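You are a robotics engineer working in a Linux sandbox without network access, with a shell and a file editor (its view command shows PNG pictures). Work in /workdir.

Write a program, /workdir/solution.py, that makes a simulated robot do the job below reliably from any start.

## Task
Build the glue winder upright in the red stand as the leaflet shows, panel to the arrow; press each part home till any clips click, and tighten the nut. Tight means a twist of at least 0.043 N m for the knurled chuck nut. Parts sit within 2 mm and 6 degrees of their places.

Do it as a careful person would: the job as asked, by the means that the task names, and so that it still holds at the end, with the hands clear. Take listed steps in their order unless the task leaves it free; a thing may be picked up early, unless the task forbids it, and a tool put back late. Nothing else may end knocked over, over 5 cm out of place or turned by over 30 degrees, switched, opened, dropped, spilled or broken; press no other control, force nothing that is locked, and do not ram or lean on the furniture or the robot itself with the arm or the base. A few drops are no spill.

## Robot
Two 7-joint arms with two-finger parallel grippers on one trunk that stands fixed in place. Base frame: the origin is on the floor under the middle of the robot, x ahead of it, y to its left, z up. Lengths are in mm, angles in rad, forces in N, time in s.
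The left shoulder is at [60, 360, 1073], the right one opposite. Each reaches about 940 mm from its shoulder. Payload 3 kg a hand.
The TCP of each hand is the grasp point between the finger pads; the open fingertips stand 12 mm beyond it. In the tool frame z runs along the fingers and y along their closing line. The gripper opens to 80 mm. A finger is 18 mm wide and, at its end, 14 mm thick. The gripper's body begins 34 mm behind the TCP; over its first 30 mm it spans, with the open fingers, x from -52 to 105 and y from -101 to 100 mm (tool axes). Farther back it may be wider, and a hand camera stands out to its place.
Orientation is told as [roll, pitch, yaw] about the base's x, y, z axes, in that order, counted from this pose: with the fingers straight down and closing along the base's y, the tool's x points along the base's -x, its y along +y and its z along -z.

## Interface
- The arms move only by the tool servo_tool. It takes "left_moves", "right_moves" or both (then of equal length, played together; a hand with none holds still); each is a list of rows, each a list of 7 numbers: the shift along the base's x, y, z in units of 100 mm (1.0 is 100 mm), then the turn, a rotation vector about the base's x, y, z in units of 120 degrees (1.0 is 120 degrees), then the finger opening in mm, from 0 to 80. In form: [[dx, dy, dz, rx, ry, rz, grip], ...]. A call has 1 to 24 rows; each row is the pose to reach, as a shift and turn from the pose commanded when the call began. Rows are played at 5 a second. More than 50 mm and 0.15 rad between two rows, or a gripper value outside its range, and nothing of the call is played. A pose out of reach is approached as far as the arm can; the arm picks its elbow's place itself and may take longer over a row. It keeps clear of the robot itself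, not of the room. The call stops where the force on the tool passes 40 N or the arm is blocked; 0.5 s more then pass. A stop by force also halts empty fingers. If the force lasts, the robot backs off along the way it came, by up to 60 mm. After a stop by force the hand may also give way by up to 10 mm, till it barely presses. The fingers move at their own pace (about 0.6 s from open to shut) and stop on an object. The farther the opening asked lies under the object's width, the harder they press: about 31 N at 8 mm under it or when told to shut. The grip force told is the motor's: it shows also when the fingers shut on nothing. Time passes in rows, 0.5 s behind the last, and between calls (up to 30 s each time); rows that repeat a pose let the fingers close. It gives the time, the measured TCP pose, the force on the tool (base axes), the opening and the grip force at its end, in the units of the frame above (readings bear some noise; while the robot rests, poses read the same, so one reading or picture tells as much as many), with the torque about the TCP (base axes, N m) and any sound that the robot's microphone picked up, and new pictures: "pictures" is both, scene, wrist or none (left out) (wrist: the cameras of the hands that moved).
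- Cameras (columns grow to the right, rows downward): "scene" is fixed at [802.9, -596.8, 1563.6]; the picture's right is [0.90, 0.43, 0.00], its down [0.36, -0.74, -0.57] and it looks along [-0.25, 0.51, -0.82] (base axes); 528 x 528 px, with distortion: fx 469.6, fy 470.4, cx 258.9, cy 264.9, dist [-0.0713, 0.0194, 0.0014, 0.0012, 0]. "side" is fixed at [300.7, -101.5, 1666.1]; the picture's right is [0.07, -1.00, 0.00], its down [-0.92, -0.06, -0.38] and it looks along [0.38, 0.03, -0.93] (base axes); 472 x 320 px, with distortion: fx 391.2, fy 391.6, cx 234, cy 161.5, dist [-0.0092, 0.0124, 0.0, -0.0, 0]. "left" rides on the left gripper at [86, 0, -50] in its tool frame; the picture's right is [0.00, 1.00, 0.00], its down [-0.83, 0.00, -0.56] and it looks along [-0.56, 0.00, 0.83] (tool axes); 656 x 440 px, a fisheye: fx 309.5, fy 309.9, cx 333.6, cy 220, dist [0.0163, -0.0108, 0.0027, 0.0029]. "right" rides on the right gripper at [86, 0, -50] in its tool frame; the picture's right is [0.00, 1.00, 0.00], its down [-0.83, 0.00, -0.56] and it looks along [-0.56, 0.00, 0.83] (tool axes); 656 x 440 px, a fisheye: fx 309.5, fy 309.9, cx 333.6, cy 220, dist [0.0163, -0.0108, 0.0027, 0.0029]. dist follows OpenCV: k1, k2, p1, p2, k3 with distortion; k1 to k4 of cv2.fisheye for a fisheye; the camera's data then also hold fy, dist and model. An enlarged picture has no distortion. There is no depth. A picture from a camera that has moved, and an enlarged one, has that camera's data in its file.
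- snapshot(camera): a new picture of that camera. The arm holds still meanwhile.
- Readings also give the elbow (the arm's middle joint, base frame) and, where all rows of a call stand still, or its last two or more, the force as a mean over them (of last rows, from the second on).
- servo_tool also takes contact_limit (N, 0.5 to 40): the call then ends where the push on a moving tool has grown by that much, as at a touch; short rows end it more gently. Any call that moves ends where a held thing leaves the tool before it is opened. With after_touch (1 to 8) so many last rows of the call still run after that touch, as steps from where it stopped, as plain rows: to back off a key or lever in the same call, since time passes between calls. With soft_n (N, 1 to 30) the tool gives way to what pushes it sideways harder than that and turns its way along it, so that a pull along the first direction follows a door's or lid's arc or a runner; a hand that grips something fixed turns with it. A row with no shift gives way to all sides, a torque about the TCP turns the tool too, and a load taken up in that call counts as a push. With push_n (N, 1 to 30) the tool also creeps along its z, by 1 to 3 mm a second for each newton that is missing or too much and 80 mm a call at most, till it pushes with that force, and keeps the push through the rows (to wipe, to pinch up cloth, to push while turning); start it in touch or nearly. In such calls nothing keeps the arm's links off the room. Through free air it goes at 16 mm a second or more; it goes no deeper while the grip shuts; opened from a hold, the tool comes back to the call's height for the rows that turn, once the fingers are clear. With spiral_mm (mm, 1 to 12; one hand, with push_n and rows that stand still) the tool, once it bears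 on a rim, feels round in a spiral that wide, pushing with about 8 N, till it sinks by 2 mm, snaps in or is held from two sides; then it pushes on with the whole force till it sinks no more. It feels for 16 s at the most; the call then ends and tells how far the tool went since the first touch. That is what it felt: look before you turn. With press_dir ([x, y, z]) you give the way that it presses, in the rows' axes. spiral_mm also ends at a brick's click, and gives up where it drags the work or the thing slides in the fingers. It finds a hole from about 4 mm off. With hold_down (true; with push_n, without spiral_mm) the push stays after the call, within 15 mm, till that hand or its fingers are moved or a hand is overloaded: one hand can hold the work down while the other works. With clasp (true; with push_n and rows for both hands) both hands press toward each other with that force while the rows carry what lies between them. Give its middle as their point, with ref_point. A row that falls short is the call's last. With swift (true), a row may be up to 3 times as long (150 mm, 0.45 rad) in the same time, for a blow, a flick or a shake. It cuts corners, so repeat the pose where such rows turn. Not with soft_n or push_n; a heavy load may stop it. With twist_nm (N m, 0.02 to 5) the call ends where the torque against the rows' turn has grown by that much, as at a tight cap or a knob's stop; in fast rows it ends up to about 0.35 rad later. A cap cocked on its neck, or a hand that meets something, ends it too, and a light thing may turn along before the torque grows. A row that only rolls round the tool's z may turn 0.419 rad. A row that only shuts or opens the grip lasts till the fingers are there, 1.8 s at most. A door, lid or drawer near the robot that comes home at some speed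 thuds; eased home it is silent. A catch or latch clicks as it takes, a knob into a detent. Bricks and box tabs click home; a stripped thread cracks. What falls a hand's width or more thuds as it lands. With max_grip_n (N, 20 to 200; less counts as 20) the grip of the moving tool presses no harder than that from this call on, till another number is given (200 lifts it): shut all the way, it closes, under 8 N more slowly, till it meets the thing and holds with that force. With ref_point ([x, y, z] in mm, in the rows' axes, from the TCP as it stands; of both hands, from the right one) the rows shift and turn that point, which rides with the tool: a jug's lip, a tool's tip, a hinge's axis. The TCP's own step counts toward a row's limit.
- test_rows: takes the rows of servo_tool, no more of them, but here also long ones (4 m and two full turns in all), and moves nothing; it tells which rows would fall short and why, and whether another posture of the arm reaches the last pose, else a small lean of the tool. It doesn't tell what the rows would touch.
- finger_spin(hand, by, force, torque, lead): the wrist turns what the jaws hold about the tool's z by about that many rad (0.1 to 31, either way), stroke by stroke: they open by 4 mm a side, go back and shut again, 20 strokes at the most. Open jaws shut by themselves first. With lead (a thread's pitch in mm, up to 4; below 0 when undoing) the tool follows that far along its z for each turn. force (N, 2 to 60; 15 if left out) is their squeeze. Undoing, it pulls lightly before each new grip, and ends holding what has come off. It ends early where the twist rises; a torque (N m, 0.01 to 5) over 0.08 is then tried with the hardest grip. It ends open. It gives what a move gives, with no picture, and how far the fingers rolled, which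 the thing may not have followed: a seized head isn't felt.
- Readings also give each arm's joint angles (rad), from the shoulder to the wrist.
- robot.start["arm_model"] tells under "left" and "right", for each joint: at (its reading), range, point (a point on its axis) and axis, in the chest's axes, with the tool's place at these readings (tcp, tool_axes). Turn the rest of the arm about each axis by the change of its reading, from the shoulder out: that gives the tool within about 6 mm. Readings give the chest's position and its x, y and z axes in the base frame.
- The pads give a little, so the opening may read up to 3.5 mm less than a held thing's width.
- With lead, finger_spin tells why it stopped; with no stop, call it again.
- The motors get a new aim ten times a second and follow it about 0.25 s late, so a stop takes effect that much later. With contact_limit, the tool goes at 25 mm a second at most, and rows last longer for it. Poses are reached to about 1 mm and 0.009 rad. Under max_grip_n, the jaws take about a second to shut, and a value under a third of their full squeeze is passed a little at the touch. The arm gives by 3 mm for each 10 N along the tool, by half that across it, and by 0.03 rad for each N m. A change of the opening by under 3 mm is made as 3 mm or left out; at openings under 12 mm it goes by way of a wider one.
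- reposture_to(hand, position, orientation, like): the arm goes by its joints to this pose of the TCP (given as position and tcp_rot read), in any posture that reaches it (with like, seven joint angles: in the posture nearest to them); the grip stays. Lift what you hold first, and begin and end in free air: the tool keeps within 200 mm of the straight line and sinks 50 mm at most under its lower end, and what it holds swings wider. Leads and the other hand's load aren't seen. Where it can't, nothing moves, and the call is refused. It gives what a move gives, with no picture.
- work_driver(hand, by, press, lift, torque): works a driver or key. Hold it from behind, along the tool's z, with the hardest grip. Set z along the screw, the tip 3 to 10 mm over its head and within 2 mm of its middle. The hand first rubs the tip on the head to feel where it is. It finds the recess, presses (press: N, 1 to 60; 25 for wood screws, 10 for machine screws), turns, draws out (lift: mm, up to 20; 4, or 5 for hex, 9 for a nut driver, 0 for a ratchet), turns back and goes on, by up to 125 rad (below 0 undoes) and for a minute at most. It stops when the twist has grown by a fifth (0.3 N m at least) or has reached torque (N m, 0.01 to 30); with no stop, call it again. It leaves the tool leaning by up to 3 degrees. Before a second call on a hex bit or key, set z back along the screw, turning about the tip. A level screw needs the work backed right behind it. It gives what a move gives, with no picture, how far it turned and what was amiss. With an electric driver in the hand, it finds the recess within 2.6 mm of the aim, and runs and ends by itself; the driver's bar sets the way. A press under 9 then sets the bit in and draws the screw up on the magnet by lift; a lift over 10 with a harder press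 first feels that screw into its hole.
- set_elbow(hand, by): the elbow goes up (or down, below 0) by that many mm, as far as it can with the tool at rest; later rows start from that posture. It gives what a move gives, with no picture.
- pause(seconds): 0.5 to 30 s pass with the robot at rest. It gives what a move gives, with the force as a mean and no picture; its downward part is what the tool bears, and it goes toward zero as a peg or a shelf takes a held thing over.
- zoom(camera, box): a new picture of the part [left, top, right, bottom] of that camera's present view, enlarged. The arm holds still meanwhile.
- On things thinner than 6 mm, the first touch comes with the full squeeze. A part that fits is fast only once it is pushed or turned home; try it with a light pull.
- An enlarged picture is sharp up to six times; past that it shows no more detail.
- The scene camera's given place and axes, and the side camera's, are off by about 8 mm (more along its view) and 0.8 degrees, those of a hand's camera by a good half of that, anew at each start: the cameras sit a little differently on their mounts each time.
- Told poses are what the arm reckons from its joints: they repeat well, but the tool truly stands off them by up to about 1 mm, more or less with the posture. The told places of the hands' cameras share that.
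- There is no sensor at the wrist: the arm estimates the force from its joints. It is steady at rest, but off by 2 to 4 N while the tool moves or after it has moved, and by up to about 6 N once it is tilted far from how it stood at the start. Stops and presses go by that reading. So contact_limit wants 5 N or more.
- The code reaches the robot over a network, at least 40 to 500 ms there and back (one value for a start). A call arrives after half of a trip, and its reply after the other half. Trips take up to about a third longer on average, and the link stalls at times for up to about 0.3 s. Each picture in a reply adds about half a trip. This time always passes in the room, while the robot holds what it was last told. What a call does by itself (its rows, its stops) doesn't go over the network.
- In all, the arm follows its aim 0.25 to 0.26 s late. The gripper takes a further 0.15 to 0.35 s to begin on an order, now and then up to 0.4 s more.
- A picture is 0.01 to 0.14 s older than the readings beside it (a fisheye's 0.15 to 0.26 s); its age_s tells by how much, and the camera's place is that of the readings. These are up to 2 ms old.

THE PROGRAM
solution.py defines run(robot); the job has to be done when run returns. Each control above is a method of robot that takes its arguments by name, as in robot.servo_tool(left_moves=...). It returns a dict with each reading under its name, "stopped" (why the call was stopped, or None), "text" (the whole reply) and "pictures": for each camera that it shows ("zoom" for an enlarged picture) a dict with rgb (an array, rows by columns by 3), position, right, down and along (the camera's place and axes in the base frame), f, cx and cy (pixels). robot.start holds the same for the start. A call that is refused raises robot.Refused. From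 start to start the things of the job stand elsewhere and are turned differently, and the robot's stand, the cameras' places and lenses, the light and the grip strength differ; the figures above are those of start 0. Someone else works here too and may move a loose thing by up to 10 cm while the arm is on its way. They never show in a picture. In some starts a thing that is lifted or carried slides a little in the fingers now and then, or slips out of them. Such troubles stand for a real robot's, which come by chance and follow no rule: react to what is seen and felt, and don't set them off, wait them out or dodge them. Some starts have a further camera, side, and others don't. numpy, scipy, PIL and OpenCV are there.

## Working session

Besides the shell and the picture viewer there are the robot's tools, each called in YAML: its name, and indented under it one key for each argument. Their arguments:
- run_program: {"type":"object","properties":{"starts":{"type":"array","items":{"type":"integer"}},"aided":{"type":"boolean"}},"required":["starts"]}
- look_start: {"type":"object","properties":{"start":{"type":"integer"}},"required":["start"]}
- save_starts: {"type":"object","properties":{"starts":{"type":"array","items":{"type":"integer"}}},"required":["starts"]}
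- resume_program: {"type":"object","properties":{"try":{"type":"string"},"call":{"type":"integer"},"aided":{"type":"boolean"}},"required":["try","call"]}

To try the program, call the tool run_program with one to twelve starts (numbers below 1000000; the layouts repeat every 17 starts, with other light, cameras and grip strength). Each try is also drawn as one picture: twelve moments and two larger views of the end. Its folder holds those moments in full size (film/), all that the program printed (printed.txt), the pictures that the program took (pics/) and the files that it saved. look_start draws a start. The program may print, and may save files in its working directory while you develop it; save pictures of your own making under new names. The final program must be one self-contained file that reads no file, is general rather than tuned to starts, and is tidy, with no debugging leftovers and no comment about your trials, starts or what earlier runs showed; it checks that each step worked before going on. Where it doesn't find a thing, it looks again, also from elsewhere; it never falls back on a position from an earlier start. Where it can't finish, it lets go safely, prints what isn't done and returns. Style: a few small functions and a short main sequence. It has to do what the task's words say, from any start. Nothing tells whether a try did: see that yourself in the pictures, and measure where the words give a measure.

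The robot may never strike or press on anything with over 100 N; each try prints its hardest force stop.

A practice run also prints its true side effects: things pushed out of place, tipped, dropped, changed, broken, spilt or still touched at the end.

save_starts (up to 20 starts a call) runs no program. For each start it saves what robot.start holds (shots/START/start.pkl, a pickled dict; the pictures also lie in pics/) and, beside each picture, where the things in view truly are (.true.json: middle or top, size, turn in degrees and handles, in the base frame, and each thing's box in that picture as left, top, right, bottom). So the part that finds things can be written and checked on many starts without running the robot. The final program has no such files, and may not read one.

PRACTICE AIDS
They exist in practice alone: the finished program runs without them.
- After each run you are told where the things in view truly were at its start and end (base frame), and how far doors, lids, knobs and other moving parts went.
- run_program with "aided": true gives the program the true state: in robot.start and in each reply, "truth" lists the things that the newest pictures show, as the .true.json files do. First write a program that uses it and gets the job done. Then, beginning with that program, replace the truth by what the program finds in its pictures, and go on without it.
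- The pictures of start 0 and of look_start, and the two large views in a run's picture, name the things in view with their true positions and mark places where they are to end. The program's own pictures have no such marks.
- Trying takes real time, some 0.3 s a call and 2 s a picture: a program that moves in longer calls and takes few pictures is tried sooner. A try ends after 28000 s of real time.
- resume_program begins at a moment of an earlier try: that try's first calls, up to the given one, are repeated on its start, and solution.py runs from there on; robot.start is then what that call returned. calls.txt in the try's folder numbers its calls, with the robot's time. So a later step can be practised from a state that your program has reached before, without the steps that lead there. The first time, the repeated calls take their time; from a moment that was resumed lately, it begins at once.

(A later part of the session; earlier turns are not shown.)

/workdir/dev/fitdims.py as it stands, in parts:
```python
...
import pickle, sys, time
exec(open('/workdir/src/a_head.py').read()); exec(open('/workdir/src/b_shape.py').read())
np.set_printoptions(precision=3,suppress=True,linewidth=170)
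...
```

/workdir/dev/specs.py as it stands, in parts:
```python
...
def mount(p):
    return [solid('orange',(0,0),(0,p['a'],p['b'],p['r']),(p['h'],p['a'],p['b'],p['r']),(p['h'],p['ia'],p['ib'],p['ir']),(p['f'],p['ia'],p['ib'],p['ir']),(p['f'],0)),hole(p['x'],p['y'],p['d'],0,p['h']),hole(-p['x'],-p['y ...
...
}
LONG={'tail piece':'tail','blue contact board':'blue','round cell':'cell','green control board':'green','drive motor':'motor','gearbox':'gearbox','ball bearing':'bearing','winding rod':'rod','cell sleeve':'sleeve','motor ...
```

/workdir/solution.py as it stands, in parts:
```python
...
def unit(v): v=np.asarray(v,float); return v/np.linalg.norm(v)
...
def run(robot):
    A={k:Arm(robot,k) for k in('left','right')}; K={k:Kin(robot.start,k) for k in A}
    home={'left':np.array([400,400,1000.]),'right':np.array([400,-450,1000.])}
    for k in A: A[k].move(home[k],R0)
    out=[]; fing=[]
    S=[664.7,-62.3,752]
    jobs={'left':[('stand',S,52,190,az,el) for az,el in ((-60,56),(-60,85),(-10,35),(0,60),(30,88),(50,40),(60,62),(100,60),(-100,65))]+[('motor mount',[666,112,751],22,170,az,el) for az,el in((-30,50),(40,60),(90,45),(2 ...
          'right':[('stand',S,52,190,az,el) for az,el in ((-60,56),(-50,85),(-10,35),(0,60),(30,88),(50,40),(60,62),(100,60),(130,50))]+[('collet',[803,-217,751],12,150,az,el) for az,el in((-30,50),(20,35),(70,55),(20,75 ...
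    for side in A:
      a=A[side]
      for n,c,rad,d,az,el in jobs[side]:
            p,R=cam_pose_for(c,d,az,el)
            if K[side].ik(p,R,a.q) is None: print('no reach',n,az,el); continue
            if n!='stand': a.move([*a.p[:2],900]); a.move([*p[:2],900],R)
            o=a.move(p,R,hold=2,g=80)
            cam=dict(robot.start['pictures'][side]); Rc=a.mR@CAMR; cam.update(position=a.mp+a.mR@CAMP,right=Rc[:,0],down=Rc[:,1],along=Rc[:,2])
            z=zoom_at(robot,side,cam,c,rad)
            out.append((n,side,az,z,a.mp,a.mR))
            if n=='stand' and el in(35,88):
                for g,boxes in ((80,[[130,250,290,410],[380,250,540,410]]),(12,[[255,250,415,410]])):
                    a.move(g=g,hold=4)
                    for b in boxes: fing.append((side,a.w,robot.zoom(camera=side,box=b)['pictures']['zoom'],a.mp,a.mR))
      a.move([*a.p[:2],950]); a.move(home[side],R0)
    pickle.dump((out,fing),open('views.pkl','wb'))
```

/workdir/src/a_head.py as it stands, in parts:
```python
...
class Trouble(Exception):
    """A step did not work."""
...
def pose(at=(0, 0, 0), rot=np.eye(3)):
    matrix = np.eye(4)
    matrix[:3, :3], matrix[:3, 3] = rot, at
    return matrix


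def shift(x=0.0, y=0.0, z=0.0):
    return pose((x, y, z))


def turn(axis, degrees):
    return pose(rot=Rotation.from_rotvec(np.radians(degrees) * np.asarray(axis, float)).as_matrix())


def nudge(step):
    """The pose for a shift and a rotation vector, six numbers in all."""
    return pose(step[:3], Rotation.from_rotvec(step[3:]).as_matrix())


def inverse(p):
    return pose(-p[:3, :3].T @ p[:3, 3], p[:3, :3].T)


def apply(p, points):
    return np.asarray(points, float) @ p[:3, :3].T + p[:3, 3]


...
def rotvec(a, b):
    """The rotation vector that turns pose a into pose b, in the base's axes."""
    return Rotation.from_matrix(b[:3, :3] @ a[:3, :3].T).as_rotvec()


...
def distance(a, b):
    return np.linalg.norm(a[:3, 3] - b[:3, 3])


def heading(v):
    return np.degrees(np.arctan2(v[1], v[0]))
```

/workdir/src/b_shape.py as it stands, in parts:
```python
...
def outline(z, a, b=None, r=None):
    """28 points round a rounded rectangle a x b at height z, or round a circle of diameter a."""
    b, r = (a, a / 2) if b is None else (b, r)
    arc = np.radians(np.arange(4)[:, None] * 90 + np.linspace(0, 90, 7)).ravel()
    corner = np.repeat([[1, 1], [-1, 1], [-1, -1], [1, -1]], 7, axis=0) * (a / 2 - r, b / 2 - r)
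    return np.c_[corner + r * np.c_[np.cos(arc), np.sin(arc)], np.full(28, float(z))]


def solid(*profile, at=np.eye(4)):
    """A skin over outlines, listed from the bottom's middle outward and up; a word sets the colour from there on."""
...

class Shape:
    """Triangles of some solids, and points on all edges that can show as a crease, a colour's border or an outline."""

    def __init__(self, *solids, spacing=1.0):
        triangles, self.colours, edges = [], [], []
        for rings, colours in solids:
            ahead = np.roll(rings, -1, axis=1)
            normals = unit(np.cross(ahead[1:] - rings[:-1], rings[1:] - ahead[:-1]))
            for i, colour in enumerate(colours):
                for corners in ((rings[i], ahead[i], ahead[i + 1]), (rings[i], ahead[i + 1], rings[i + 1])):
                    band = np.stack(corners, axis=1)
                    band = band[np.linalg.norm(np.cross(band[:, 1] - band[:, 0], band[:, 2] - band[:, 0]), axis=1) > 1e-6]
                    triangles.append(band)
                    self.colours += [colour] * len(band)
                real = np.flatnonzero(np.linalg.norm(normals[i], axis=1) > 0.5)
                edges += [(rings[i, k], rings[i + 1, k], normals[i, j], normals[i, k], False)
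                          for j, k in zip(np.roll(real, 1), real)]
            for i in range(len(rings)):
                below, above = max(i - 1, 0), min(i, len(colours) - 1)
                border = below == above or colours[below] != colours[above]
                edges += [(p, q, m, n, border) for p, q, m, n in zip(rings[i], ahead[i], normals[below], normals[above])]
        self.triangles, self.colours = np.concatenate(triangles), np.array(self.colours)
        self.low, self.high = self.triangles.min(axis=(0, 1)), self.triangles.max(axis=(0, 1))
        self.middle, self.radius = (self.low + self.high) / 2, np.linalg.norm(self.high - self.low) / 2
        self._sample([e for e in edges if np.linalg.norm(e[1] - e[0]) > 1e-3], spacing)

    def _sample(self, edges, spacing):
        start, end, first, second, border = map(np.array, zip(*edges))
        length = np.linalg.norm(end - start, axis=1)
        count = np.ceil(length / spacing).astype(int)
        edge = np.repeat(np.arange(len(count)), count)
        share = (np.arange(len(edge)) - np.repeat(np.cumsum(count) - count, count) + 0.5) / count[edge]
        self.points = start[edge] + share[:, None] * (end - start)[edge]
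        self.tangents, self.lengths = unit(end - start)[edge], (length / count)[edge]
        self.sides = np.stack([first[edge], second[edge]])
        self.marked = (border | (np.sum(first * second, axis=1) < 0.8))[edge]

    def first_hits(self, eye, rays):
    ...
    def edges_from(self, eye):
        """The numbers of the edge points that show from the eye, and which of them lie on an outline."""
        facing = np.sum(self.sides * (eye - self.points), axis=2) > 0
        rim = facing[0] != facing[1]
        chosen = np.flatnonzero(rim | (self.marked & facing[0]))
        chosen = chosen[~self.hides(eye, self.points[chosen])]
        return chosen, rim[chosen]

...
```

View /workdir/pics/m.png

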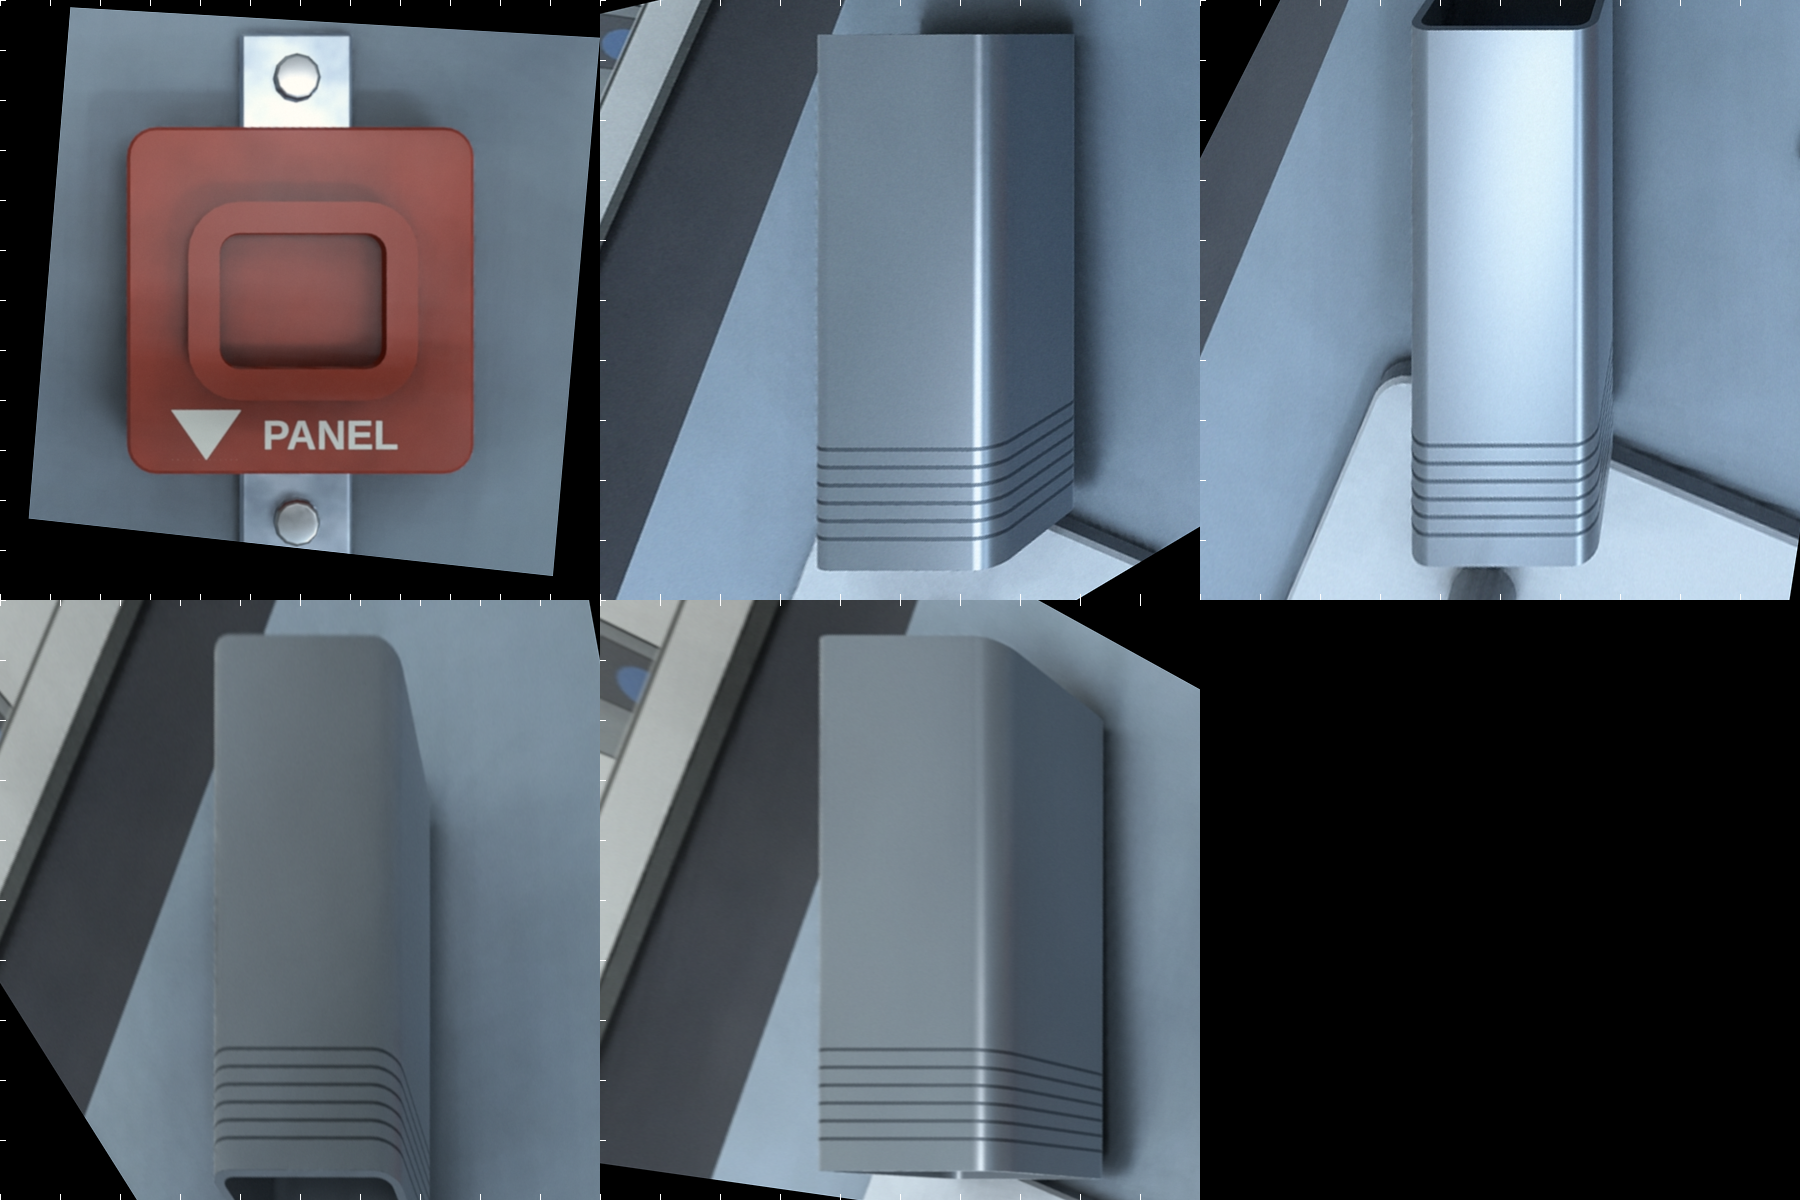

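```bash
cd /workdir && python3 - <<'E'
import re
s=open('src/b_shape.py').read()
s=s.replace('''class Shape:
    """Triangles of some solids, and points on all edges that can show as a crease, a colour's border or an outline."""

    def __init__(self, *solids, spacing=1.0):''','''def patch(colour, corners, at):
    """A flat, printed mark with these corners (anticlockwise), just over the plane z = 0 of the pose."""
    ring = np.asarray(corners, float)[np.arange(28) * len(corners) // 28, :2]
    return solid(colour, np.c_[ring, np.zeros(28)], np.tile([*ring.mean(axis=0), 0], (28, 1)), at=at @ shift(z=0.05))


class Shape:
    """The triangles of some solids, with dots on their faces and points on all edges that may show in a picture."""

    def __init__(self, *solids, spacing=1.0, dots=300):''')
s=s.replace('''        self._sample([e for e in edges if np.linalg.norm(e[1] - e[0]) > 1e-3], spacing)

    def _sample(self, edges, spacing):''','''        self._sample([e for e in edges if np.linalg.norm(e[1] - e[0]) > 1e-3], spacing)
        self._sprinkle(dots)

    def _sprinkle(self, count):
        first, second, third = self.triangles.transpose(1, 0, 2)
        normals = np.cross(second - first, third - first)
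        areas = np.cumsum(np.linalg.norm(normals, axis=1))
        face = np.searchsorted(areas, (np.arange(count) + 0.5) / count * areas[-1])
        shares = np.random.default_rng(0).dirichlet([1, 1, 1], count)
        self.dots, self.normals = np.einsum("nk,nkj->nj", shares, self.triangles[face]), unit(normals[face])
        self.dot_colours = self.colours[face]

    def _sample(self, edges, spacing):''')
s+='''

@dataclass(eq=False)
class Thing:
    """A shape at a pose."""
    shape: Shape
    pose: np.ndarray

    @property
    def middle(self):
        return apply(self.pose, self.shape.middle)

    @property
    def dots(self):
        return apply(self.pose, self.shape.dots)

    def hides(self, eye, points):
        back = inverse(self.pose)
        eye, points = apply(back, eye), apply(back, points)
        rays = unit(points - eye)
        near = np.linalg.norm(np.cross(rays, self.shape.middle - eye), axis=1) < self.shape.radius
        hidden = np.zeros(len(points), bool)
        if near.any():
            hidden[near] = self.shape.hides(eye, points[near])
        return hidden
'''
open('src/b_shape.py','w').write(s)
E
cat > src/c_models.py <<'E'


# ---------------------------------------------------------------- the kit and the gripper

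def slab(z, wide, near, far):
    return outline(z, wide, far - near, 0) + (0, (near + far) / 2, 0)


def block(low, high, colour="grey"):
    size, foot = np.subtract(high, low), np.add(high, low)[:2] / 2
    return solid(colour, (0, 0), (0, *size[:2], 0), (size[2], *size[:2], 0), (size[2], 0), at=shift(*foot, low[2]))


def at_pins(*profile):
    return [solid(*profile, at=shift(x=x)) for x in (-10.55, 10.55)]


def housing_shape():
    tube, bore, front = (31.67, 25.76, 3.8), (28.6, 22.63, 2.5), shift(y=-12.88) @ turn(X, 90)
    ribs = [item for z in range(5, 21, 3) for item in ((z - 0.3, *tube), "black", (z + 0.3, *tube), "grey")]
    return Shape(solid("grey", (0, *bore), (0, *tube), *ribs, (90, *tube), (90, *bore), "black", (0, *bore)), dots=600)


STAND = Shape(
    solid("red", (0, 69.6, 69.6, 6.1), (12.4, 69.6, 69.6, 6.1), (13.2, 68, 68, 5.3), (13.2, 44.45, 38.5, 10.1),
          (19.2, 44.45, 38.5, 10.1), (19.2, 32.25, 26.3, 4), (13.35, 32.25, 26.3, 4), (13.35, 0)),
    patch("white", [(-25.8, -22), (-18.8, -32), (-11.8, -22)], shift(z=13.2)), dots=900)

SHAPES = {
    "tail piece": Shape(solid(
        "black", (0, 0), (0, 31.82, 25.89, 4), (6.06, 31.82, 25.89, 4), (7.06, 29.82, 23.89, 3), (7.06, 28.3, 22.3, 2.67),
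        (13.03, 28.3, 22.3, 2.67), (13.03, 25.75, 19.8, 1.5), (7.1, 25.75, 19.8, 1.5), (7.1, 0))),
    "contact board": Shape(solid(
        "blue", (0, 0), (0, 24.72, 19.03, 0.6), (2.25, 24.72, 19.03, 0.6), (2.25, 8.8), "steel", (2.95, 5.3), (3.15, 0))),
    "cell sleeve": Shape(
        solid("white", (0, 16.9), (0, 24.9, 18.6, 0.6), (26.87, 24.9, 18.6, 0.6), (26.87, 16.9), (0, 16.9)),
        *at_pins("white", (26.87, 2.44), (40.1, 2.44), (41.45, 0.97), (41.45, 0))),
    "cell": Shape(solid(
        "green", (0, 0), (0, 16.35), (27.6, 16.35), "red", (32.13, 16.35), (32.13, 6), "steel", (33.63, 6), (33.63, 0))),
    "control board": Shape(
        solid("green", (0, 0), (0, 26.5, 19.3, 0.7), (2.46, 26.5, 19.3, 0.7), (2.46, 8, 8, 0),
              "black", (2.74, 8, 8, 0), (2.74, 0)),
        *at_pins("green", (2.46, 3), (0, 3))),
    "motor mount": Shape(
        solid("orange", (0, 0), (0, 26.27, 19.15, 1.2), (13.76, 26.27, 19.15, 1.2), (13.76, 15.9, 12.43, 1),
              (5, 15.9, 12.43, 1), (5, 0)),
        *at_pins("orange", (13.76, 3.05), (0, 3.05))),
    "motor": Shape(solid(
        "black", (0, 0), (0, 15.31, 11.95, 3.5), (2.49, 15.31, 11.95, 3.5), "steel", (20.2, 15.31, 11.95, 3.5),
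        (20.7, 14.31, 10.95, 3), (20.7, 3.92), "gold", (22.7, 3.92), (22.7, 0))),
    "gearbox": Shape(solid(
        "gold", (0, 0), (0, 18.25, 14.79, 2.64), (18.25, 18.25, 14.79, 2.64), (18.25, 2.96),
        "steel", (42, 2.96), (43.1, 1.6), (43.1, 0))),
    "bearing": Shape(solid(
        "steel", (0, 4.74), (0, 12.56), (5.2, 12.56), (5.2, 9.97), "blue", (5.2, 6.5), "steel", (5.2, 4.74), (0, 4.74))),
    "housing": housing_shape(),
    "nose piece": Shape(solid(
        "black", (0, 4.4), (0, 28.05, 22.04, 3), (5.8, 28.05, 22.04, 3), (5.8, 31.73, 25.74, 4), (9.82, 31.73, 25.74, 4),
        (10.82, 29.73, 23.74, 3), (10.82, 10.2), "steel", (10.82, 4.4), "black", (0, 4.4))),
    "chuck body": Shape(solid(
        "gold", (0, 4.97), (0, 12.54), (9.97, 12.54), (9.97, 9.05), (18.55, 9.05), (18.55, 5.5), (0, 4.97))),
    "collet": Shape(solid(
        "steel", (0, 0), (0, 4.85), (9.41, 4.85), "copper", (9.41, 6.22), (13.06, 6.22), (13.06, 3.82), (11, 2.2), (11, 0))),
    "rod": Shape(solid("steel", (0, 0), (0, 1.86), (89.9, 1.86), (94.2, 1.46), (94.2, 0))),
    "nut": Shape(solid("blue", (0, 9), (0, 15.8), (15.5, 15.8), (15.5, 5.56), (14.5, 3), (0, 9))),
}

FINGER = Shape(
    solid("black", slab(-4.74, 0, 5, 5), slab(-4.74, 17.33, -0.4, 8.72), slab(10.33, 17.33, -0.4, 8.72),
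          slab(12.55, 11.6, -0.4, 8.72), slab(12.55, 0, 5, 5)),
    solid("white", slab(-4.74, 17.33, 8.72, 13.52), slab(10.33, 17.33, 8.72, 13.52), slab(12.55, 11.6, 8.72, 13.52),
          slab(12.55, 0, 12, 12)),
    solid("white", slab(-37.9, 19.9, 16.85, 26.72), slab(-21.8, 20.75, 16.64, 26.42), slab(-4.74, 17.33, 7.35, 14.45)),
    solid("white", slab(-37.9, 19.9, 10.84, 16.85), slab(-23, 20.75, 10.84, 16.64), slab(-21.8, 19.9, 12.18, 16.64),
          slab(-21.8, 0, 15, 15)), spacing=0.7)
PAD = np.array([[-8.7, 0, -4.7], [-8.7, 0, 10.3], [-5.8, 0, 12.55], [5.8, 0, 12.55], [8.7, 0, 10.3], [8.7, 0, -4.7]])
HAND = np.array([[(-22, -102, -100), (22, 102, -34)], [(-53, -17, -78), (-20, 17, -41)], [(64, -16, -80), (106, 16, -42)],
                 [(20, -9, -115), (80, 9, -62)], [(-46, -46, -150), (46, 46, -95)]], float)
PALM = Shape(*[block(*box) for box in HAND[:2]], spacing=50)
E
cat > src/d_vision.py <<'E'


# ---------------------------------------------------------------- seeing

class View:
    """An enlarged picture, the camera's pose on what carries it, and the things that may stand in its way."""

    def __init__(self, picture, carrier, mount, screens=()):
        self.rgb, self.focal, self.centre = picture["rgb"], picture["f"], np.array([picture["cx"], picture["cy"]])
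        self.carrier, self.mount, self.screens = carrier, mount, list(screens)
        self.image = cv2.GaussianBlur(np.log(self.rgb.astype(np.float32) + 25), (0, 0), 1.0)

    @property
    def camera(self):
        return self.carrier @ self.mount.pose

    @property
    def eye(self):
        return self.camera[:3, 3]

    def pixels(self, points):
        local = apply(inverse(self.camera), points)
        return local[..., :2] / local[..., 2:] * self.focal + self.centre

    def scale(self, point):
        """Pixels per mm at this point."""
        return self.focal / ((point - self.eye) @ self.camera[:3, 2])

    def shows(self, thing, points):
        pixels = self.pixels(points)
        shown = np.all((pixels > 4) & (pixels < np.array(self.rgb.shape[1::-1]) - 5), axis=1)
        for screen in self.screens:
            if screen.shape is not thing.shape or screen.shape is FINGER and screen is not thing:
                shown[shown] = ~screen.hides(self.eye, points[shown])
        return shown

    def edges(self, thing):
        """The numbers of the thing's edge points that show, and how much each counts."""
        chosen, rim = thing.shape.edges_from(apply(inverse(thing.pose), self.eye))
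        shown = self.shows(thing, apply(thing.pose, thing.shape.points[chosen]))
        return chosen[shown], (thing.shape.lengths[chosen] * np.where(rim, 1, 0.5))[shown]

    def trace(self, thing, chosen):
        """These edge points in the room and in the picture, and the way across each edge in the picture."""
        points = apply(thing.pose, thing.shape.points[chosen])
        pixels = self.pixels(points)
        along = self.pixels(points + 0.01 * thing.shape.tangents[chosen] @ thing.pose[:3, :3].T) - pixels
        return points, pixels, unit(along[:, ::-1] * (1, -1))

    def nearest_edges(self, pixels, across, width):
        """How many pixels across from each place the picture has its best edge, and how sure that is (0 to 1)."""
        steps = np.arange(-int(3 * width) - 3, int(3 * width) + 4)
        lines = pixels[:, None] + steps[None, :, None] * across[:, None]
        beside = across[:, None, ::-1] * (2, -2)
        profile = sum(cv2.remap(self.image, (lines + k * beside).astype(np.float32), None, cv2.INTER_LINEAR,
                                borderMode=cv2.BORDER_REPLICATE) for k in (-1, 0, 1)) / 3
        slope = np.linalg.norm(profile[:, 2:] - profile[:, :-2], axis=2)
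        before, here, after = slope[:, :-2], slope[:, 1:-1], slope[:, 2:]
        offsets = steps[2:-2] + np.clip((before - after) / np.minimum(2 * (before - 2 * here + after), -1e-9), -0.5, 0.5)
        sure = ((here >= before) & (here > after) & (here > 0.02)) * here / (here + 0.08) * np.exp(-(offsets / width) ** 2 / 2)
        return offsets[np.arange(len(pixels)), sure.argmax(axis=1)], sure.max(axis=1)


def slack(frame, shifts, degrees):
    """How far a pose may be off, along and about the axes of a frame."""
    return frame, np.r_[np.broadcast_to(shifts, 3), np.radians(np.broadcast_to(degrees, 3))]


def levers(frame, points, ways):
    """How far points move along these ways for each shift and turn of the frame."""
    return np.c_[ways @ frame[:3, :3], np.cross(points - frame[:3, 3], ways) @ frame[:3, :3]]


def fit(sights, loose, widths=(0.6, 0.45, 0.3, 0.2, 0.15, 0.1, 0.1)):
    """Moves the loose things and camera mounts till the edges of each (view, thing) lie on those of the picture.

    Gives for each of these sights the share of its edges that was found."""
    columns = {item: slice(6 * i, 6 * i + 6) for i, item in enumerate(loose)}
    stiffness = np.concatenate([spread for _, spread in loose.values()]) ** -2.0
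    moved = np.zeros(len(stiffness))
    for round_, width in enumerate(widths):
        if round_ % 3 == 0:
            edges = [view.edges(thing) for view, thing in sights]
        normal, pull, shares = np.diag(stiffness), -stiffness * moved, np.zeros(len(sights))
        for i, ((view, thing), (chosen, weights)) in enumerate(zip(sights, edges)):
            if len(chosen) < 4:
                continue
            points, pixels, across = view.trace(thing, chosen)
            scale = view.scale(points.mean(axis=0))
            reach = max(width * scale, 0.7)
            offsets, sure = view.nearest_edges(pixels, across, reach)
            ways = np.c_[across, -np.sum(across * (pixels - view.centre), axis=1) / view.focal] @ view.camera[:3, :3].T
            slopes = np.zeros((len(chosen), len(moved)))
            if thing in loose:
                slopes[:, columns[thing]] = levers(loose[thing][0], points, ways)
            if view.mount in loose:
                slopes[:, columns[view.mount]] = -levers(view.carrier @ loose[view.mount][0], points, ways)
            weighted = slopes.T * sure * weights * (scale / (2 * reach)) ** 2
            normal, pull = normal + weighted @ slopes, pull + weighted @ offsets / scale
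            shares[i] = sure @ weights / weights.sum()
        step = np.linalg.solve(normal, pull)
        moved += step
        for item, (frame, _) in loose.items():
            item.pose = frame @ nudge(step[columns[item]]) @ inverse(frame) @ item.pose
    return shares
E
cat > src/e_arm.py <<'E'


# ---------------------------------------------------------------- the arms

DOWNWARD = pose(rot=np.diag([-1.0, 1.0, -1.0]))


def swing_and_roll(tool):
    """A tool's orientation as a roll about the vertical, then a swing (a rotation vector) away from straight down."""
    swing = unit(np.cross(-Z, tool[:3, 2])) * np.arccos(np.clip(-tool[2, 2], -1, 1))
    return np.r_[swing, heading(Rotation.from_rotvec(-swing).apply(-tool[:3, 0]))]


def path(start, goal, height=None, whole_turns=0, speed=45.0):
    """Poses a row apart, eased at both ends: straight, or up to a height, across and down."""
    first, last = np.r_[start[:3, 3], swing_and_roll(start)], np.r_[goal[:3, 3], swing_and_roll(goal)]
    last[6] = first[6] + (last[6] - first[6] + 180) % 360 - 180 + 360 * whole_turns
    corners = np.array([first, first, last, last])
    if height is not None:
        corners[1:3, 2] = np.maximum(corners[1:3, 2], height)
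    legs = np.diff(corners, axis=0)
    turns = np.hypot(np.linalg.norm(legs[:, 3:6], axis=1), np.radians(legs[:, 6]))
    times = np.r_[0, np.cumsum(np.maximum(np.linalg.norm(legs[:, :3], axis=1) / speed, turns / 0.125) + 1e-6)]
    count = int(np.ceil(times[-1] + (1.0 if times[-1] > 0.4 else 0)))
    steps = np.minimum(np.minimum(np.arange(count) + 1, count - np.arange(count)) / 2, 1)
    rows = np.array([np.interp(np.cumsum(steps) / steps.sum() * times[-1], times, column) for column in corners.T]).T
    return [nudge(row[:6]) @ turn(Z, row[6]) @ DOWNWARD for row in rows]


class Chain:
    """The joints of one arm."""

    def __init__(self, start, side):
        model, chest = start["arm_model"][side], pose(start["chest position"], np.transpose(start["chest axes"]))
        self.zero, (self.low, self.high) = np.array(model["at"]), np.transpose(model["range"])
        self.points, self.axes = apply(chest, model["point"]), unit(model["axis"]) @ chest[:3, :3].T
        self.tool = chest @ pose(model["tcp"], np.transpose(model["tool_axes"]))

    def forward(self, joints):
        """The tool's pose, and a point and the axis of each joint."""
        link, points, axes = np.eye(4), [], []
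        turns = Rotation.from_rotvec(self.axes * (joints - self.zero)[:, None]).as_matrix()
        for point, axis, rot in zip(self.points, self.axes, turns):
            points.append(apply(link, point))
            axes.append(link[:3, :3] @ axis)
            link = link @ pose(point - rot @ point, rot)
        return link @ self.tool, np.array(points), np.array(axes)

    def solve(self, goal, joints, tries=12):
        """Joint angles near these that reach the goal with some room to spare, or None."""
        for _ in range(tries):
            tool, points, axes = self.forward(joints)
            error = np.r_[(goal[:3, 3] - tool[:3, 3]) / 300, rotvec(tool, goal)]
            if np.abs(error).max() < 0.004:
                return joints
            slopes = np.r_[np.cross(axes, tool[:3, 3] - points).T / 300, axes.T]
            ease = np.clip(np.minimum(joints - self.low, self.high - joints) / 0.5, 0.2, 1) ** 2
            step = ease * (slopes.T @ np.linalg.solve(slopes * ease @ slopes.T + 1e-3 * np.eye(6), error))
            joints = np.clip(joints + step * min(1, 0.5 / np.abs(step).max()), self.low + JOINT_ROOM, self.high - JOINT_ROOM)
        return None

    def balls(self, joints):
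        """Middles and radii of balls that cover the arm from the shoulder to the flange."""
        tool, points, axes = self.forward(joints)
        shoulder, elbow, wrist = points[[0, 3, 4]]
        middles = [*np.linspace(shoulder, elbow, 3), *np.linspace(elbow, wrist, 5)[1:4], wrist + 60 * axes[5],
                   wrist - 60 * axes[5], apply(tool, (0, 0, -215)), apply(tool, (0, 0, -150))]
        return np.array(middles), np.array([90, 90, 90, 75, 75, 80, 62, 62, 62, 58])


JOINT_ROOM = np.array([0.1, 0.1, 0.1, 0.5, 0.1, 0.1, 0.12]) * np.array([1, 1, 1, 0.2, 1, 1, 1])


class Arm:
    """One arm with its gripper and its hand camera."""

    def __init__(self, robot, side):
        self.robot, self.side, self.chain = robot, side, Chain(robot.start, side)
        self.lens = robot.start["pictures"][side]
        self.read(robot.start)
        self.grip, self.load = 80.0, None
        axes = np.transpose([self.lens[key] for key in ("right", "down", "along")])
        self.mount = inverse(self.tool) @ pose(self.lens["position"], Rotation.from_matrix(axes).as_matrix())
        self.home = pose(self.chain.points[0] + (300, 90 * np.sign(self.chain.points[0, 1]), -20)) @ DOWNWARD

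    def read(self, reply):
        at, rot, self.width, force, joints = (reply[f"{self.side}_{key}"] for key in (
            "position", "tcp_rot", "gripper_width", "contact_force", "joint angles"))
        self.tool = pose(at, Rotation.from_euler("xyz", rot).as_matrix()) @ DOWNWARD
        self.force, self.joints, self.reply = np.array(force), np.array(joints), reply

    def play(self, poses, grip=None, rest=0, **options):
        """Goes through the poses, one a row, and rests for some rows. Gives the reason if it was stopped."""
        self.grip = self.grip if grip is None else float(np.clip(grip, 0, 80))
        poses, start = [*poses, *poses[-1:] * rest], self.tool
        while poses:
            count = len(poses) if len(poses) <= 22 else 18
            rows = [[*((p[:3, 3] - start[:3, 3]) / 100).tolist(), *(rotvec(start, p) / np.radians(120)).tolist(), self.grip]
                    for p in poses[:count]]
            self.read(self.robot.servo_tool(**{f"{self.side}_moves": rows}, **options))
            if self.reply["stopped"]:
                return self.reply["stopped"]
            start, poses = poses[count - 1], poses[count:]
        return None

    def set_grip(self, opening, **options):
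        return self.play([self.tool], opening, rest=1, **options)

    def fingers(self):
        return [Thing(FINGER, self.tool @ turn(Z, side) @ shift(y=self.width / 2)) for side in (0, 180)]

    def zoom(self, point, radius):
        """An enlarged picture of a ball round a point."""
        x, y, z = apply(inverse(self.tool @ self.mount), point)
        slant, lens = np.arctan2(np.hypot(x, y), z), self.lens
        slant *= 1 + sum(k * slant ** (2 * i + 2) for i, k in enumerate(lens["dist"]))
        middle = np.array([lens["cx"], lens["cy"]]) + lens["f"] * slant * unit([x, y])
        size = np.array(lens["rgb"].shape[1::-1])
        half = np.clip(lens["f"] * np.arctan(radius / np.linalg.norm([x, y, z])), 30, size.min() / 2 - 1)
        middle = np.clip(middle, half, size - half - 1)
        box = np.round(np.r_[middle - half, middle + half]).astype(int).tolist()
        return self.robot.zoom(camera=self.side, box=box)["pictures"]["zoom"]
E
cat > src/f_room.py <<'E'


# ---------------------------------------------------------------- moving about

def hand_boxes(opening, load=None):
    """Boxes round the fingers, the hand and what it holds, in the tool's axes."""
    finger = np.array([[(-8.8, 0, -5), (8.8, 14, 12.6)], [(-10.5, 7, -36), (10.5, 27, -5)]]) + (0, opening / 2, 0)
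    boxes = [finger, np.sort(finger * (1, -1, 1), axis=1), HAND + np.array([-4, 4])[:, None]]
    if load is not None:
        boxes.append([[load.dots.min(axis=0), load.dots.max(axis=0)]])
    return np.concatenate(boxes)


def gap(boxes, tool, points):
    """The least gap between boxes on the tool and these points."""
    local = apply(inverse(tool), points)
    local = local[np.abs(local).max(axis=1) < 190]
    return np.maximum(boxes[:, :1] - local, local - boxes[:, 1:]).max(axis=2).min(initial=100)


def lowest(boxes, tool):
    return tool[2, 3] + np.minimum(boxes[:, 0] * tool[2, :3], boxes[:, 1] * tool[2, :3]).sum(axis=1).min()


class Room:
    """The two arms and what is known of their surroundings."""

    def __init__(self, robot):
        self.arms = [Arm(robot, side) for side in ("left", "right")]
        self.things, self.table = {}, TABLE_GUESS

    def other(self, arm):
        return self.arms[arm is self.arms[0]]

    def dots(self, without=()):
        return np.concatenate([np.zeros((0, 3))] + [t.dots for name, t in self.things.items() if name not in without])

    def links_clear(self, arm, joints, tool, dots, neighbour=True):
        """Whether the arm's links keep off the table, the things and the other arm."""
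        middles, radii = arm.chain.balls(joints)
        low = middles[:, 2] - radii < dots[:, 2].max(initial=self.table) + 15
        if np.any(middles[:, 2] - radii < self.table + 20):
            return False
        if np.any(np.linalg.norm(middles[low, None] - dots[::3], axis=2) < radii[low, None] + 12):
            return False
        if not neighbour:
            return True
        other = self.other(arm)
        theirs, their_radii = other.chain.balls(other.joints)
        hand = np.array([(0, -55, -65), (0, 55, -65), (70, 0, -70), (0, 0, -20)])
        middles, theirs = np.r_[middles, apply(tool, hand)], np.r_[theirs, apply(other.tool, hand)]
        radii, their_radii = np.r_[radii, [58] * 4], np.r_[their_radii, [58] * 4]
        return np.all(np.linalg.norm(middles[:, None] - theirs, axis=2) > radii[:, None] + their_radii + 25)

    def follow(self, arm, poses, joints, dots, neighbour=True):
        """The joint angles at the end of these poses, or None if the arm can't get there that way."""
        for tool in poses:
            joints = arm.chain.solve(tool, joints)
            if joints is None or not self.links_clear(arm, joints, tool, dots, neighbour):
                return None
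        return joints

    def route(self, arm, start, joints, goal, boxes, dots, neighbour=True):
        """The lowest clear way from start to goal, and the joint angles at its end; or None."""
        def room_at(tool):
            return min(gap(boxes, tool, dots), lowest(boxes, tool) - self.table - 6)

        wanted = min(15, room_at(start) - 1, room_at(goal) - 1)
        roll = (swing_and_roll(goal)[3] - swing_and_roll(start)[3] + 180) % 360 - 180
        top = max(start[2, 3], goal[2, 3])
        for whole_turns in (0, -int(np.sign(roll))):
            if abs(joints[6] + np.radians(roll + 360 * whole_turns) - (arm.chain.low[6] + arm.chain.high[6]) / 2) > 4.2:
                continue
            for height in (None, top, top + 40, top + 90, top + 160):
                if all(room_at(tool) >= wanted for tool in path(start, goal, height, whole_turns, speed=12)):
                    poses = path(start, goal, height, whole_turns)
                    end = self.follow(arm, poses, joints, dots, neighbour)
                    if end is not None:
                        return poses, end
                    if height is not None:
                        break
        return None

    def try_move(self, arm, goal, grip=None, rest=2):
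        """Moves the arm to the goal if there is a clear way, and tells whether there was one."""
        boxes = hand_boxes(max(arm.width, arm.grip if grip is None else grip), arm.load)
        way = self.route(arm, arm.tool, arm.joints, goal, boxes, self.dots())
        if way is not None and arm.play(way[0], grip, rest):
            raise Trouble(f"the {arm.side} arm was stopped on its way: {arm.reply['stopped']}")
        return way is not None

    def move(self, arm, goal, grip=None, rest=2):
        """Moves the arm to the goal, if need be with the other arm out of the way and by way of home."""
        if self.try_move(arm, goal, grip, rest):
            return
        self.park(self.other(arm))
        if not (self.try_move(arm, goal, grip, rest) or self.park(arm) and self.try_move(arm, goal, grip, rest)):
            raise Trouble(f"the {arm.side} arm finds no clear way")

    def park(self, arm):
        return distance(arm.tool, arm.home) < 20 or self.try_move(arm, arm.home, rest=0)

    def look(self, arm, point, radius, screens=()):
        hands = [thing for each in self.arms for thing in (*each.fingers(), Thing(PALM, each.tool))]
        return View(arm.zoom(point, radius), arm.tool, Thing(None, arm.mount), [*hands, *screens])

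    def go_to_see(self, arm, point, stations):
        """Brings the arm's camera to the first (azimuth, elevation, distance) from the point that it can reach."""
        boxes, dots = hand_boxes(80), self.dots()
        for azimuth, elevation, away in stations:
            tool = pose(point) @ turn(Z, azimuth) @ turn(Y, -max(35 - elevation, 0)) @ DOWNWARD
            tool[:3, 3] += apply(turn(Z, azimuth) @ turn(Y, elevation), -away * X) - tool[:3, :3] @ arm.mount[:3, 3]
            if gap(boxes, tool, dots) > 20 and lowest(boxes, tool) > self.table + 40 and self.try_move(arm, tool, 80):
                return True
        return False


TABLE_GUESS = 740.0
E
cat > dev/harness.py <<'E'


import pickle, time, os, sys
np.set_printoptions(precision=2, suppress=True, linewidth=170)
def truth(o):
    t=o.get('truth'); t=t['things'] if isinstance(t,dict) else t
    return {x['name']:x for x in t or []}
def pack(v): return dict(pic=dict(rgb=v.rgb,f=v.focal,cx=v.centre[0],cy=v.centre[1]),carrier=v.carrier,mount=v.mount.pose)
def unpack(d): return View(d['pic'],d['carrier'],Thing(None,d['mount']))
def draw(view,things,scale=1):
    im=view.rgb.copy()
    if scale!=1: im=cv2.resize(im,None,fx=scale,fy=scale,interpolation=cv2.INTER_CUBIC)
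    for t,col in zip(things,itertools.cycle([(255,0,255),(255,255,0),(0,255,255)])):
        ids,w=view.edges(t); u=(view.pixels(apply(t.pose,t.shape.points[ids]))+.5)*scale-.5
        for p in u: cv2.circle(im,(int(p[0]*16),int(p[1]*16)),14,col,-1,cv2.LINE_AA,4)
    return np.ascontiguousarray(im[::-1,::-1] if view.camera[2,1]>0 else im)
def sheet(ims,out,cols=3,size=560,labels=None):
    ims=[cv2.resize(i,(size,size),interpolation=cv2.INTER_AREA) for i in ims]
    for i,l in zip(ims,labels or []): cv2.putText(i,str(l),(4,16),0,.5,(255,255,0),1,cv2.LINE_AA)
    while len(ims)%cols: ims.append(np.zeros_like(ims[0]))
    cv2.imwrite(out,np.vstack([np.hstack(ims[i:i+cols]) for i in range(0,len(ims),cols)])[...,::-1])
def six(p): return np.r_[p[:3,3],np.degrees(Rotation.from_matrix(p[:3,:3]).as_rotvec())]
LONG={'tail piece':'tail piece','blue contact board':'contact board','round cell':'cell','green control board':'control board','drive motor':'motor','gearbox':'gearbox','ball bearing':'bearing','winding rod':'rod','cell sleeve':'cell sleeve','motor mount':'motor mount','tool housing':'housing','nose piece':'nose piece','chuck body':'chuck body','knurled chuck nut':'nut','collet':'collet'}
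E
cat > dev/e2.py <<'E'
def run(robot):
    t0=time.time()
    print('file read:',os.path.exists('/workdir/dev/layouts.pkl'),os.getcwd())
    room=Room(robot); T=truth(robot.start)
    rod=np.array(T['blue contact board']['centre']); 
    key=min(STANDS,key=lambda k:np.linalg.norm(np.array(STANDS[k][2])-rod[:2])+0.3*np.linalg.norm(np.array(STANDS[k][3])-np.array(T['gearbox']['centre'][:2])) if 'gearbox' in T else 0)
    S=pose([*STANDS[key][0],740])@turn(Z,STANDS[key][1]); print('layout',key)
    room.things['leaflet']=Thing(Shape(block((-230,0,0),(900,2,330)),spacing=50,dots=2000),S@shift(0,165,0)@turn(X,-36))
    room.things['stand']=Thing(STAND,S)
    out=dict(fingers=[],stand=[],tiles=[],close=[],S=S,key=key,joints=[])
    for arm in room.arms: room.park(arm)
    seen={}
    for arm in room.arms:
        for g in (70,24):
            arm.set_grip(g); arm.play([arm.tool],rest=1)
            for f in (arm.fingers() if g>40 else arm.fingers()[:1]):
                p=apply(f.pose,(0,12,-10)) if g>40 else apply(arm.tool,(0,0,-8))
                out['fingers'].append((arm.side,arm.width,pack(room.look(arm,p,30 if g>40 else 42))))
        az0=heading(S[:3,3]-arm.chain.points[0])
        for st in ([(az0,60,330)],[(az0+d,45,260) for d in(70,55,40,25)],[(az0-d,70,230) for d in (70,55,40,25)]):
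            if room.go_to_see(arm,S[:3,3]+(0,0,12),st):
                out['stand'].append((arm.side,pack(room.look(arm,S[:3,3]+(0,0,12),65))))
        tiles=[apply(S,(x,y,0)) for i,x in enumerate((-240,-80,80,240)) for y in (-150,-10,130)[::(-1)**i]]
        for c in tiles:
            if min(room.arms,key=lambda a:np.linalg.norm(a.chain.points[0]-c)) is not arm: continue
            az=heading(c-arm.chain.points[0])
            if not room.go_to_see(arm,c,[(az+d,e,330) for e in (62,52,72) for d in (0,30,-30)]): print('no view',c); continue
            out['joints'].append((arm.side,arm.tool,arm.joints))
            out['tiles'].append((arm.side,c,pack(room.look(arm,c,125))))
        room.park(arm)
    pickle.dump(out,open('survey.pkl','wb')); print('real',time.time()-t0)
E
python3 - <<'E'
import pickle,numpy as np
L=pickle.load(open('/workdir/dev/layouts.pkl','rb'))
d={k:([float(x) for x in np.round(p[:2])],float(y),t['blue']['centre'][:2],t['gearbox']['centre'][:2]) for k,(p,y,t) in L.items()}
d[0]=([665.,-63.],)+d[0][1:]
open('/workdir/dev/stands.py','w').write('STANDS='+repr(d)+'\n')
E
cat > dev/mk.sh <<'E'
#!/bin/bash
cd /workdir; cat src/[a-x]_*.py dev/harness.py "$@" > /workdir/solution.py
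E
dev/mk.sh dev/stands.py dev/e2.py && time python3 -c "exec(open('/workdir/solution.py').read())"
```

```text
real	0m0.449s
user	0m0.529s
sys	0m0.063s
```

run_program:
  starts: [0,14]
  aided: true

```text
start 0: the program ran to its end; ended at 75 s after 56 calls; force stops 0; side effects: none; picture: runs/009_start0/film.png
truly, at the start (base frame, mm): tail piece middle [647.0, 50.0, 752.0], turned -79.0 degrees; blue contact board middle [506.0, -57.0, 754.0], turned -43.0 degrees; round cell middle [392.0, -25.0, 748.0], turned -52.0 degrees; green control board middle [541.0, 85.0, 754.0], turned -43.0 degrees; drive motor middle [582.0, -88.0, 751.0], turned -93.0 degrees; gearbox middle [595.0, -139.0, 761.0], turned -68.0 degrees; ball bearing middle [666.0, -225.0, 755.0], turned -45.0 degrees; winding rod middle [804.0, -88.0, 792.0], turned -45.0 degrees; cell sleeve middle [511.0, -163.0, 750.0], turned -99.0 degrees; motor mount middle [666.0, 112.0, 751.0], turned 6.0 degrees; tool housing middle [763.0, -18.0, 756.0], turned -158.0 degrees; nose piece middle [716.0, -274.0, 756.0], turned -45.0 degrees; chuck body middle [786.0, -365.0, 746.0], turned 10.0 degrees; knurled chuck nut middle [628.0, -275.0, 748.0], turned -78.0 degrees; grey parts board middle [547.0, 39.0, 746.0], turned -43.0 degrees; leaflet middle [843.0, 135.0, 873.0], turned -41.0 degrees
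truly, at the end (base frame, mm): tail piece middle [647.0, 50.0, 752.0], turned -79.0 degrees; blue contact board middle [506.0, -57.0, 754.0], turned -43.0 degrees; round cell middle [392.0, -25.0, 748.0], turned -52.0 degrees; green control board middle [541.0, 85.0, 754.0], turned -43.0 degrees; drive motor middle [582.0, -88.0, 751.0], turned -93.0 degrees; gearbox middle [595.0, -139.0, 761.0], turned -68.0 degrees; ball bearing middle [666.0, -225.0, 755.0], turned -45.0 degrees; collet middle [803.0, -217.0, 751.0], turned 103.0 degrees; winding rod middle [804.0, -88.0, 792.0], turned -45.0 degrees; cell sleeve middle [511.0, -163.0, 750.0], turned -99.0 degrees; motor mount middle [666.0, 112.0, 751.0], turned 6.0 degrees; tool housing middle [763.0, -18.0, 756.0], turned -158.0 degrees; nose piece middle [716.0, -274.0, 756.0], turned -45.0 degrees; chuck body middle [786.0, -365.0, 746.0], turned 10.0 degrees; knurled chuck nut middle [628.0, -275.0, 748.0], turned -78.0 degrees
file read: True /workdir/runs/009_start0
layout 0
real 63.23518490791321

start 14: the program ran to its end; ended at 63 s after 51 calls; force stops 0; side effects: none; picture: runs/009_start14/film.png
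truly, at the start (base frame, mm): tail piece middle [643.0, -163.0, 752.0], turned -167.0 degrees; blue contact board middle [462.0, -200.0, 754.0], turned -90.0 degrees; round cell middle [386.0, -332.0, 757.0], turned 103.0 degrees; green control board middle [590.0, -130.0, 754.0], turned -90.0 degrees; drive motor middle [471.0, -336.0, 751.0], turned 119.0 degrees; gearbox middle [602.0, -265.0, 761.0], turned -117.0 degrees; ball bearing middle [471.0, -427.0, 755.0], turned -90.0 degrees; collet middle [598.0, -551.0, 746.0], turned 74.0 degrees; winding rod middle [665.0, -428.0, 792.0], turned -90.0 degrees; cell sleeve middle [697.0, -37.0, 750.0], turned 147.0 degrees; motor mount middle [530.0, -271.0, 747.0], turned -114.0 degrees; tool housing middle [687.0, -391.0, 758.0], turned -180.0 degrees; nose piece middle [471.0, -497.0, 756.0], turned -90.0 degrees; chuck body middle [581.0, -385.0, 748.0], turned 50.0 degrees; knurled chuck nut middle [679.0, -304.0, 748.0], turned -45.0 degrees; grey parts board middle [560.0, -165.0, 746.0], turned -90.0 degrees
truly, at the end (base frame, mm): tail piece middle [643.0, -163.0, 752.0], turned -167.0 degrees; blue contact board middle [462.0, -200.0, 754.0], turned -90.0 degrees; round cell middle [386.0, -332.0, 757.0], turned 103.0 degrees; green control board middle [590.0, -130.0, 754.0], turned -90.0 degrees; drive motor middle [471.0, -336.0, 751.0], turned 119.0 degrees; gearbox middle [602.0, -265.0, 761.0], turned -117.0 degrees; ball bearing middle [471.0, -427.0, 755.0], turned -90.0 degrees; collet middle [598.0, -551.0, 746.0], turned 74.0 degrees; winding rod middle [665.0, -428.0, 792.0], turned -90.0 degrees; cell sleeve middle [697.0, -37.0, 750.0], turned 147.0 degrees; motor mount middle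 [530.0, -271.0, 747.0], turned -114.0 degrees; tool housing middle [687.0, -391.0, 758.0], turned -180.0 degrees; nose piece middle [471.0, -497.0, 756.0], turned -90.0 degrees; chuck body middle [581.0, -385.0, 748.0], turned 50.0 degrees; knurled chuck nut middle [679.0, -304.0, 748.0], turned -45.0 degrees; grey parts board middle [569.0, -462.0, 754.0], turned -90.0 degrees
file read: True /workdir/runs/009_start14
layout 14
real 57.14583420753479
```

```bash
cd /workdir; ls -la --time-style=full-iso runs/009_start*/{solution.py,survey.pkl,film.png}; cat > dev/lib.py <<'E'
import glob
for f in sorted(glob.glob('/workdir/src/[a-x]_*.py'))+['/workdir/dev/harness.py']: exec(compile(open(f).read(),f,'exec'))
E
python3 - <<'E'
exec(open('/workdir/dev/lib.py').read())
o=pickle.load(open('runs/009_start0/survey.pkl','rb'))
ims=[draw(unpack(v),[]) for s,c,v in o['tiles']]+[draw(unpack(v),[Thing(STAND,o['S'])]) for s,v in o['stand'][:2]]+[draw(unpack(v),[Thing(FINGER,v['carrier']@turn(Z,k)@shift(y=w/2)) for k in(0,180)]) for s,w,v in o['fingers'][1:3]]
sheet(ims,'pics/m.png',4,480)
E
```

```text
-rw-r--r-- 1 agent agent  1230830 1970-01-01 00:00:00.000000000 +0000 runs/009_start0/film.png
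-rw-r--r-- 1 agent agent    35990 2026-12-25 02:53:09.550162938 +0000 runs/009_start0/solution.py
-rw-r--r-- 1 agent agent 30993269 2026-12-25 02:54:13.591919816 +0000 runs/009_start0/survey.pkl
-rw-r--r-- 1 agent agent  1188098 1970-01-01 00:00:00.000000000 +0000 runs/009_start14/film.png
-rw-r--r-- 1 agent agent    35990 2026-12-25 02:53:07.824845630 +0000 runs/009_start14/solution.py
-rw-r--r-- 1 agent agent 28410687 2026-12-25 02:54:05.863920147 +0000 runs/009_start14/survey.pkl
```

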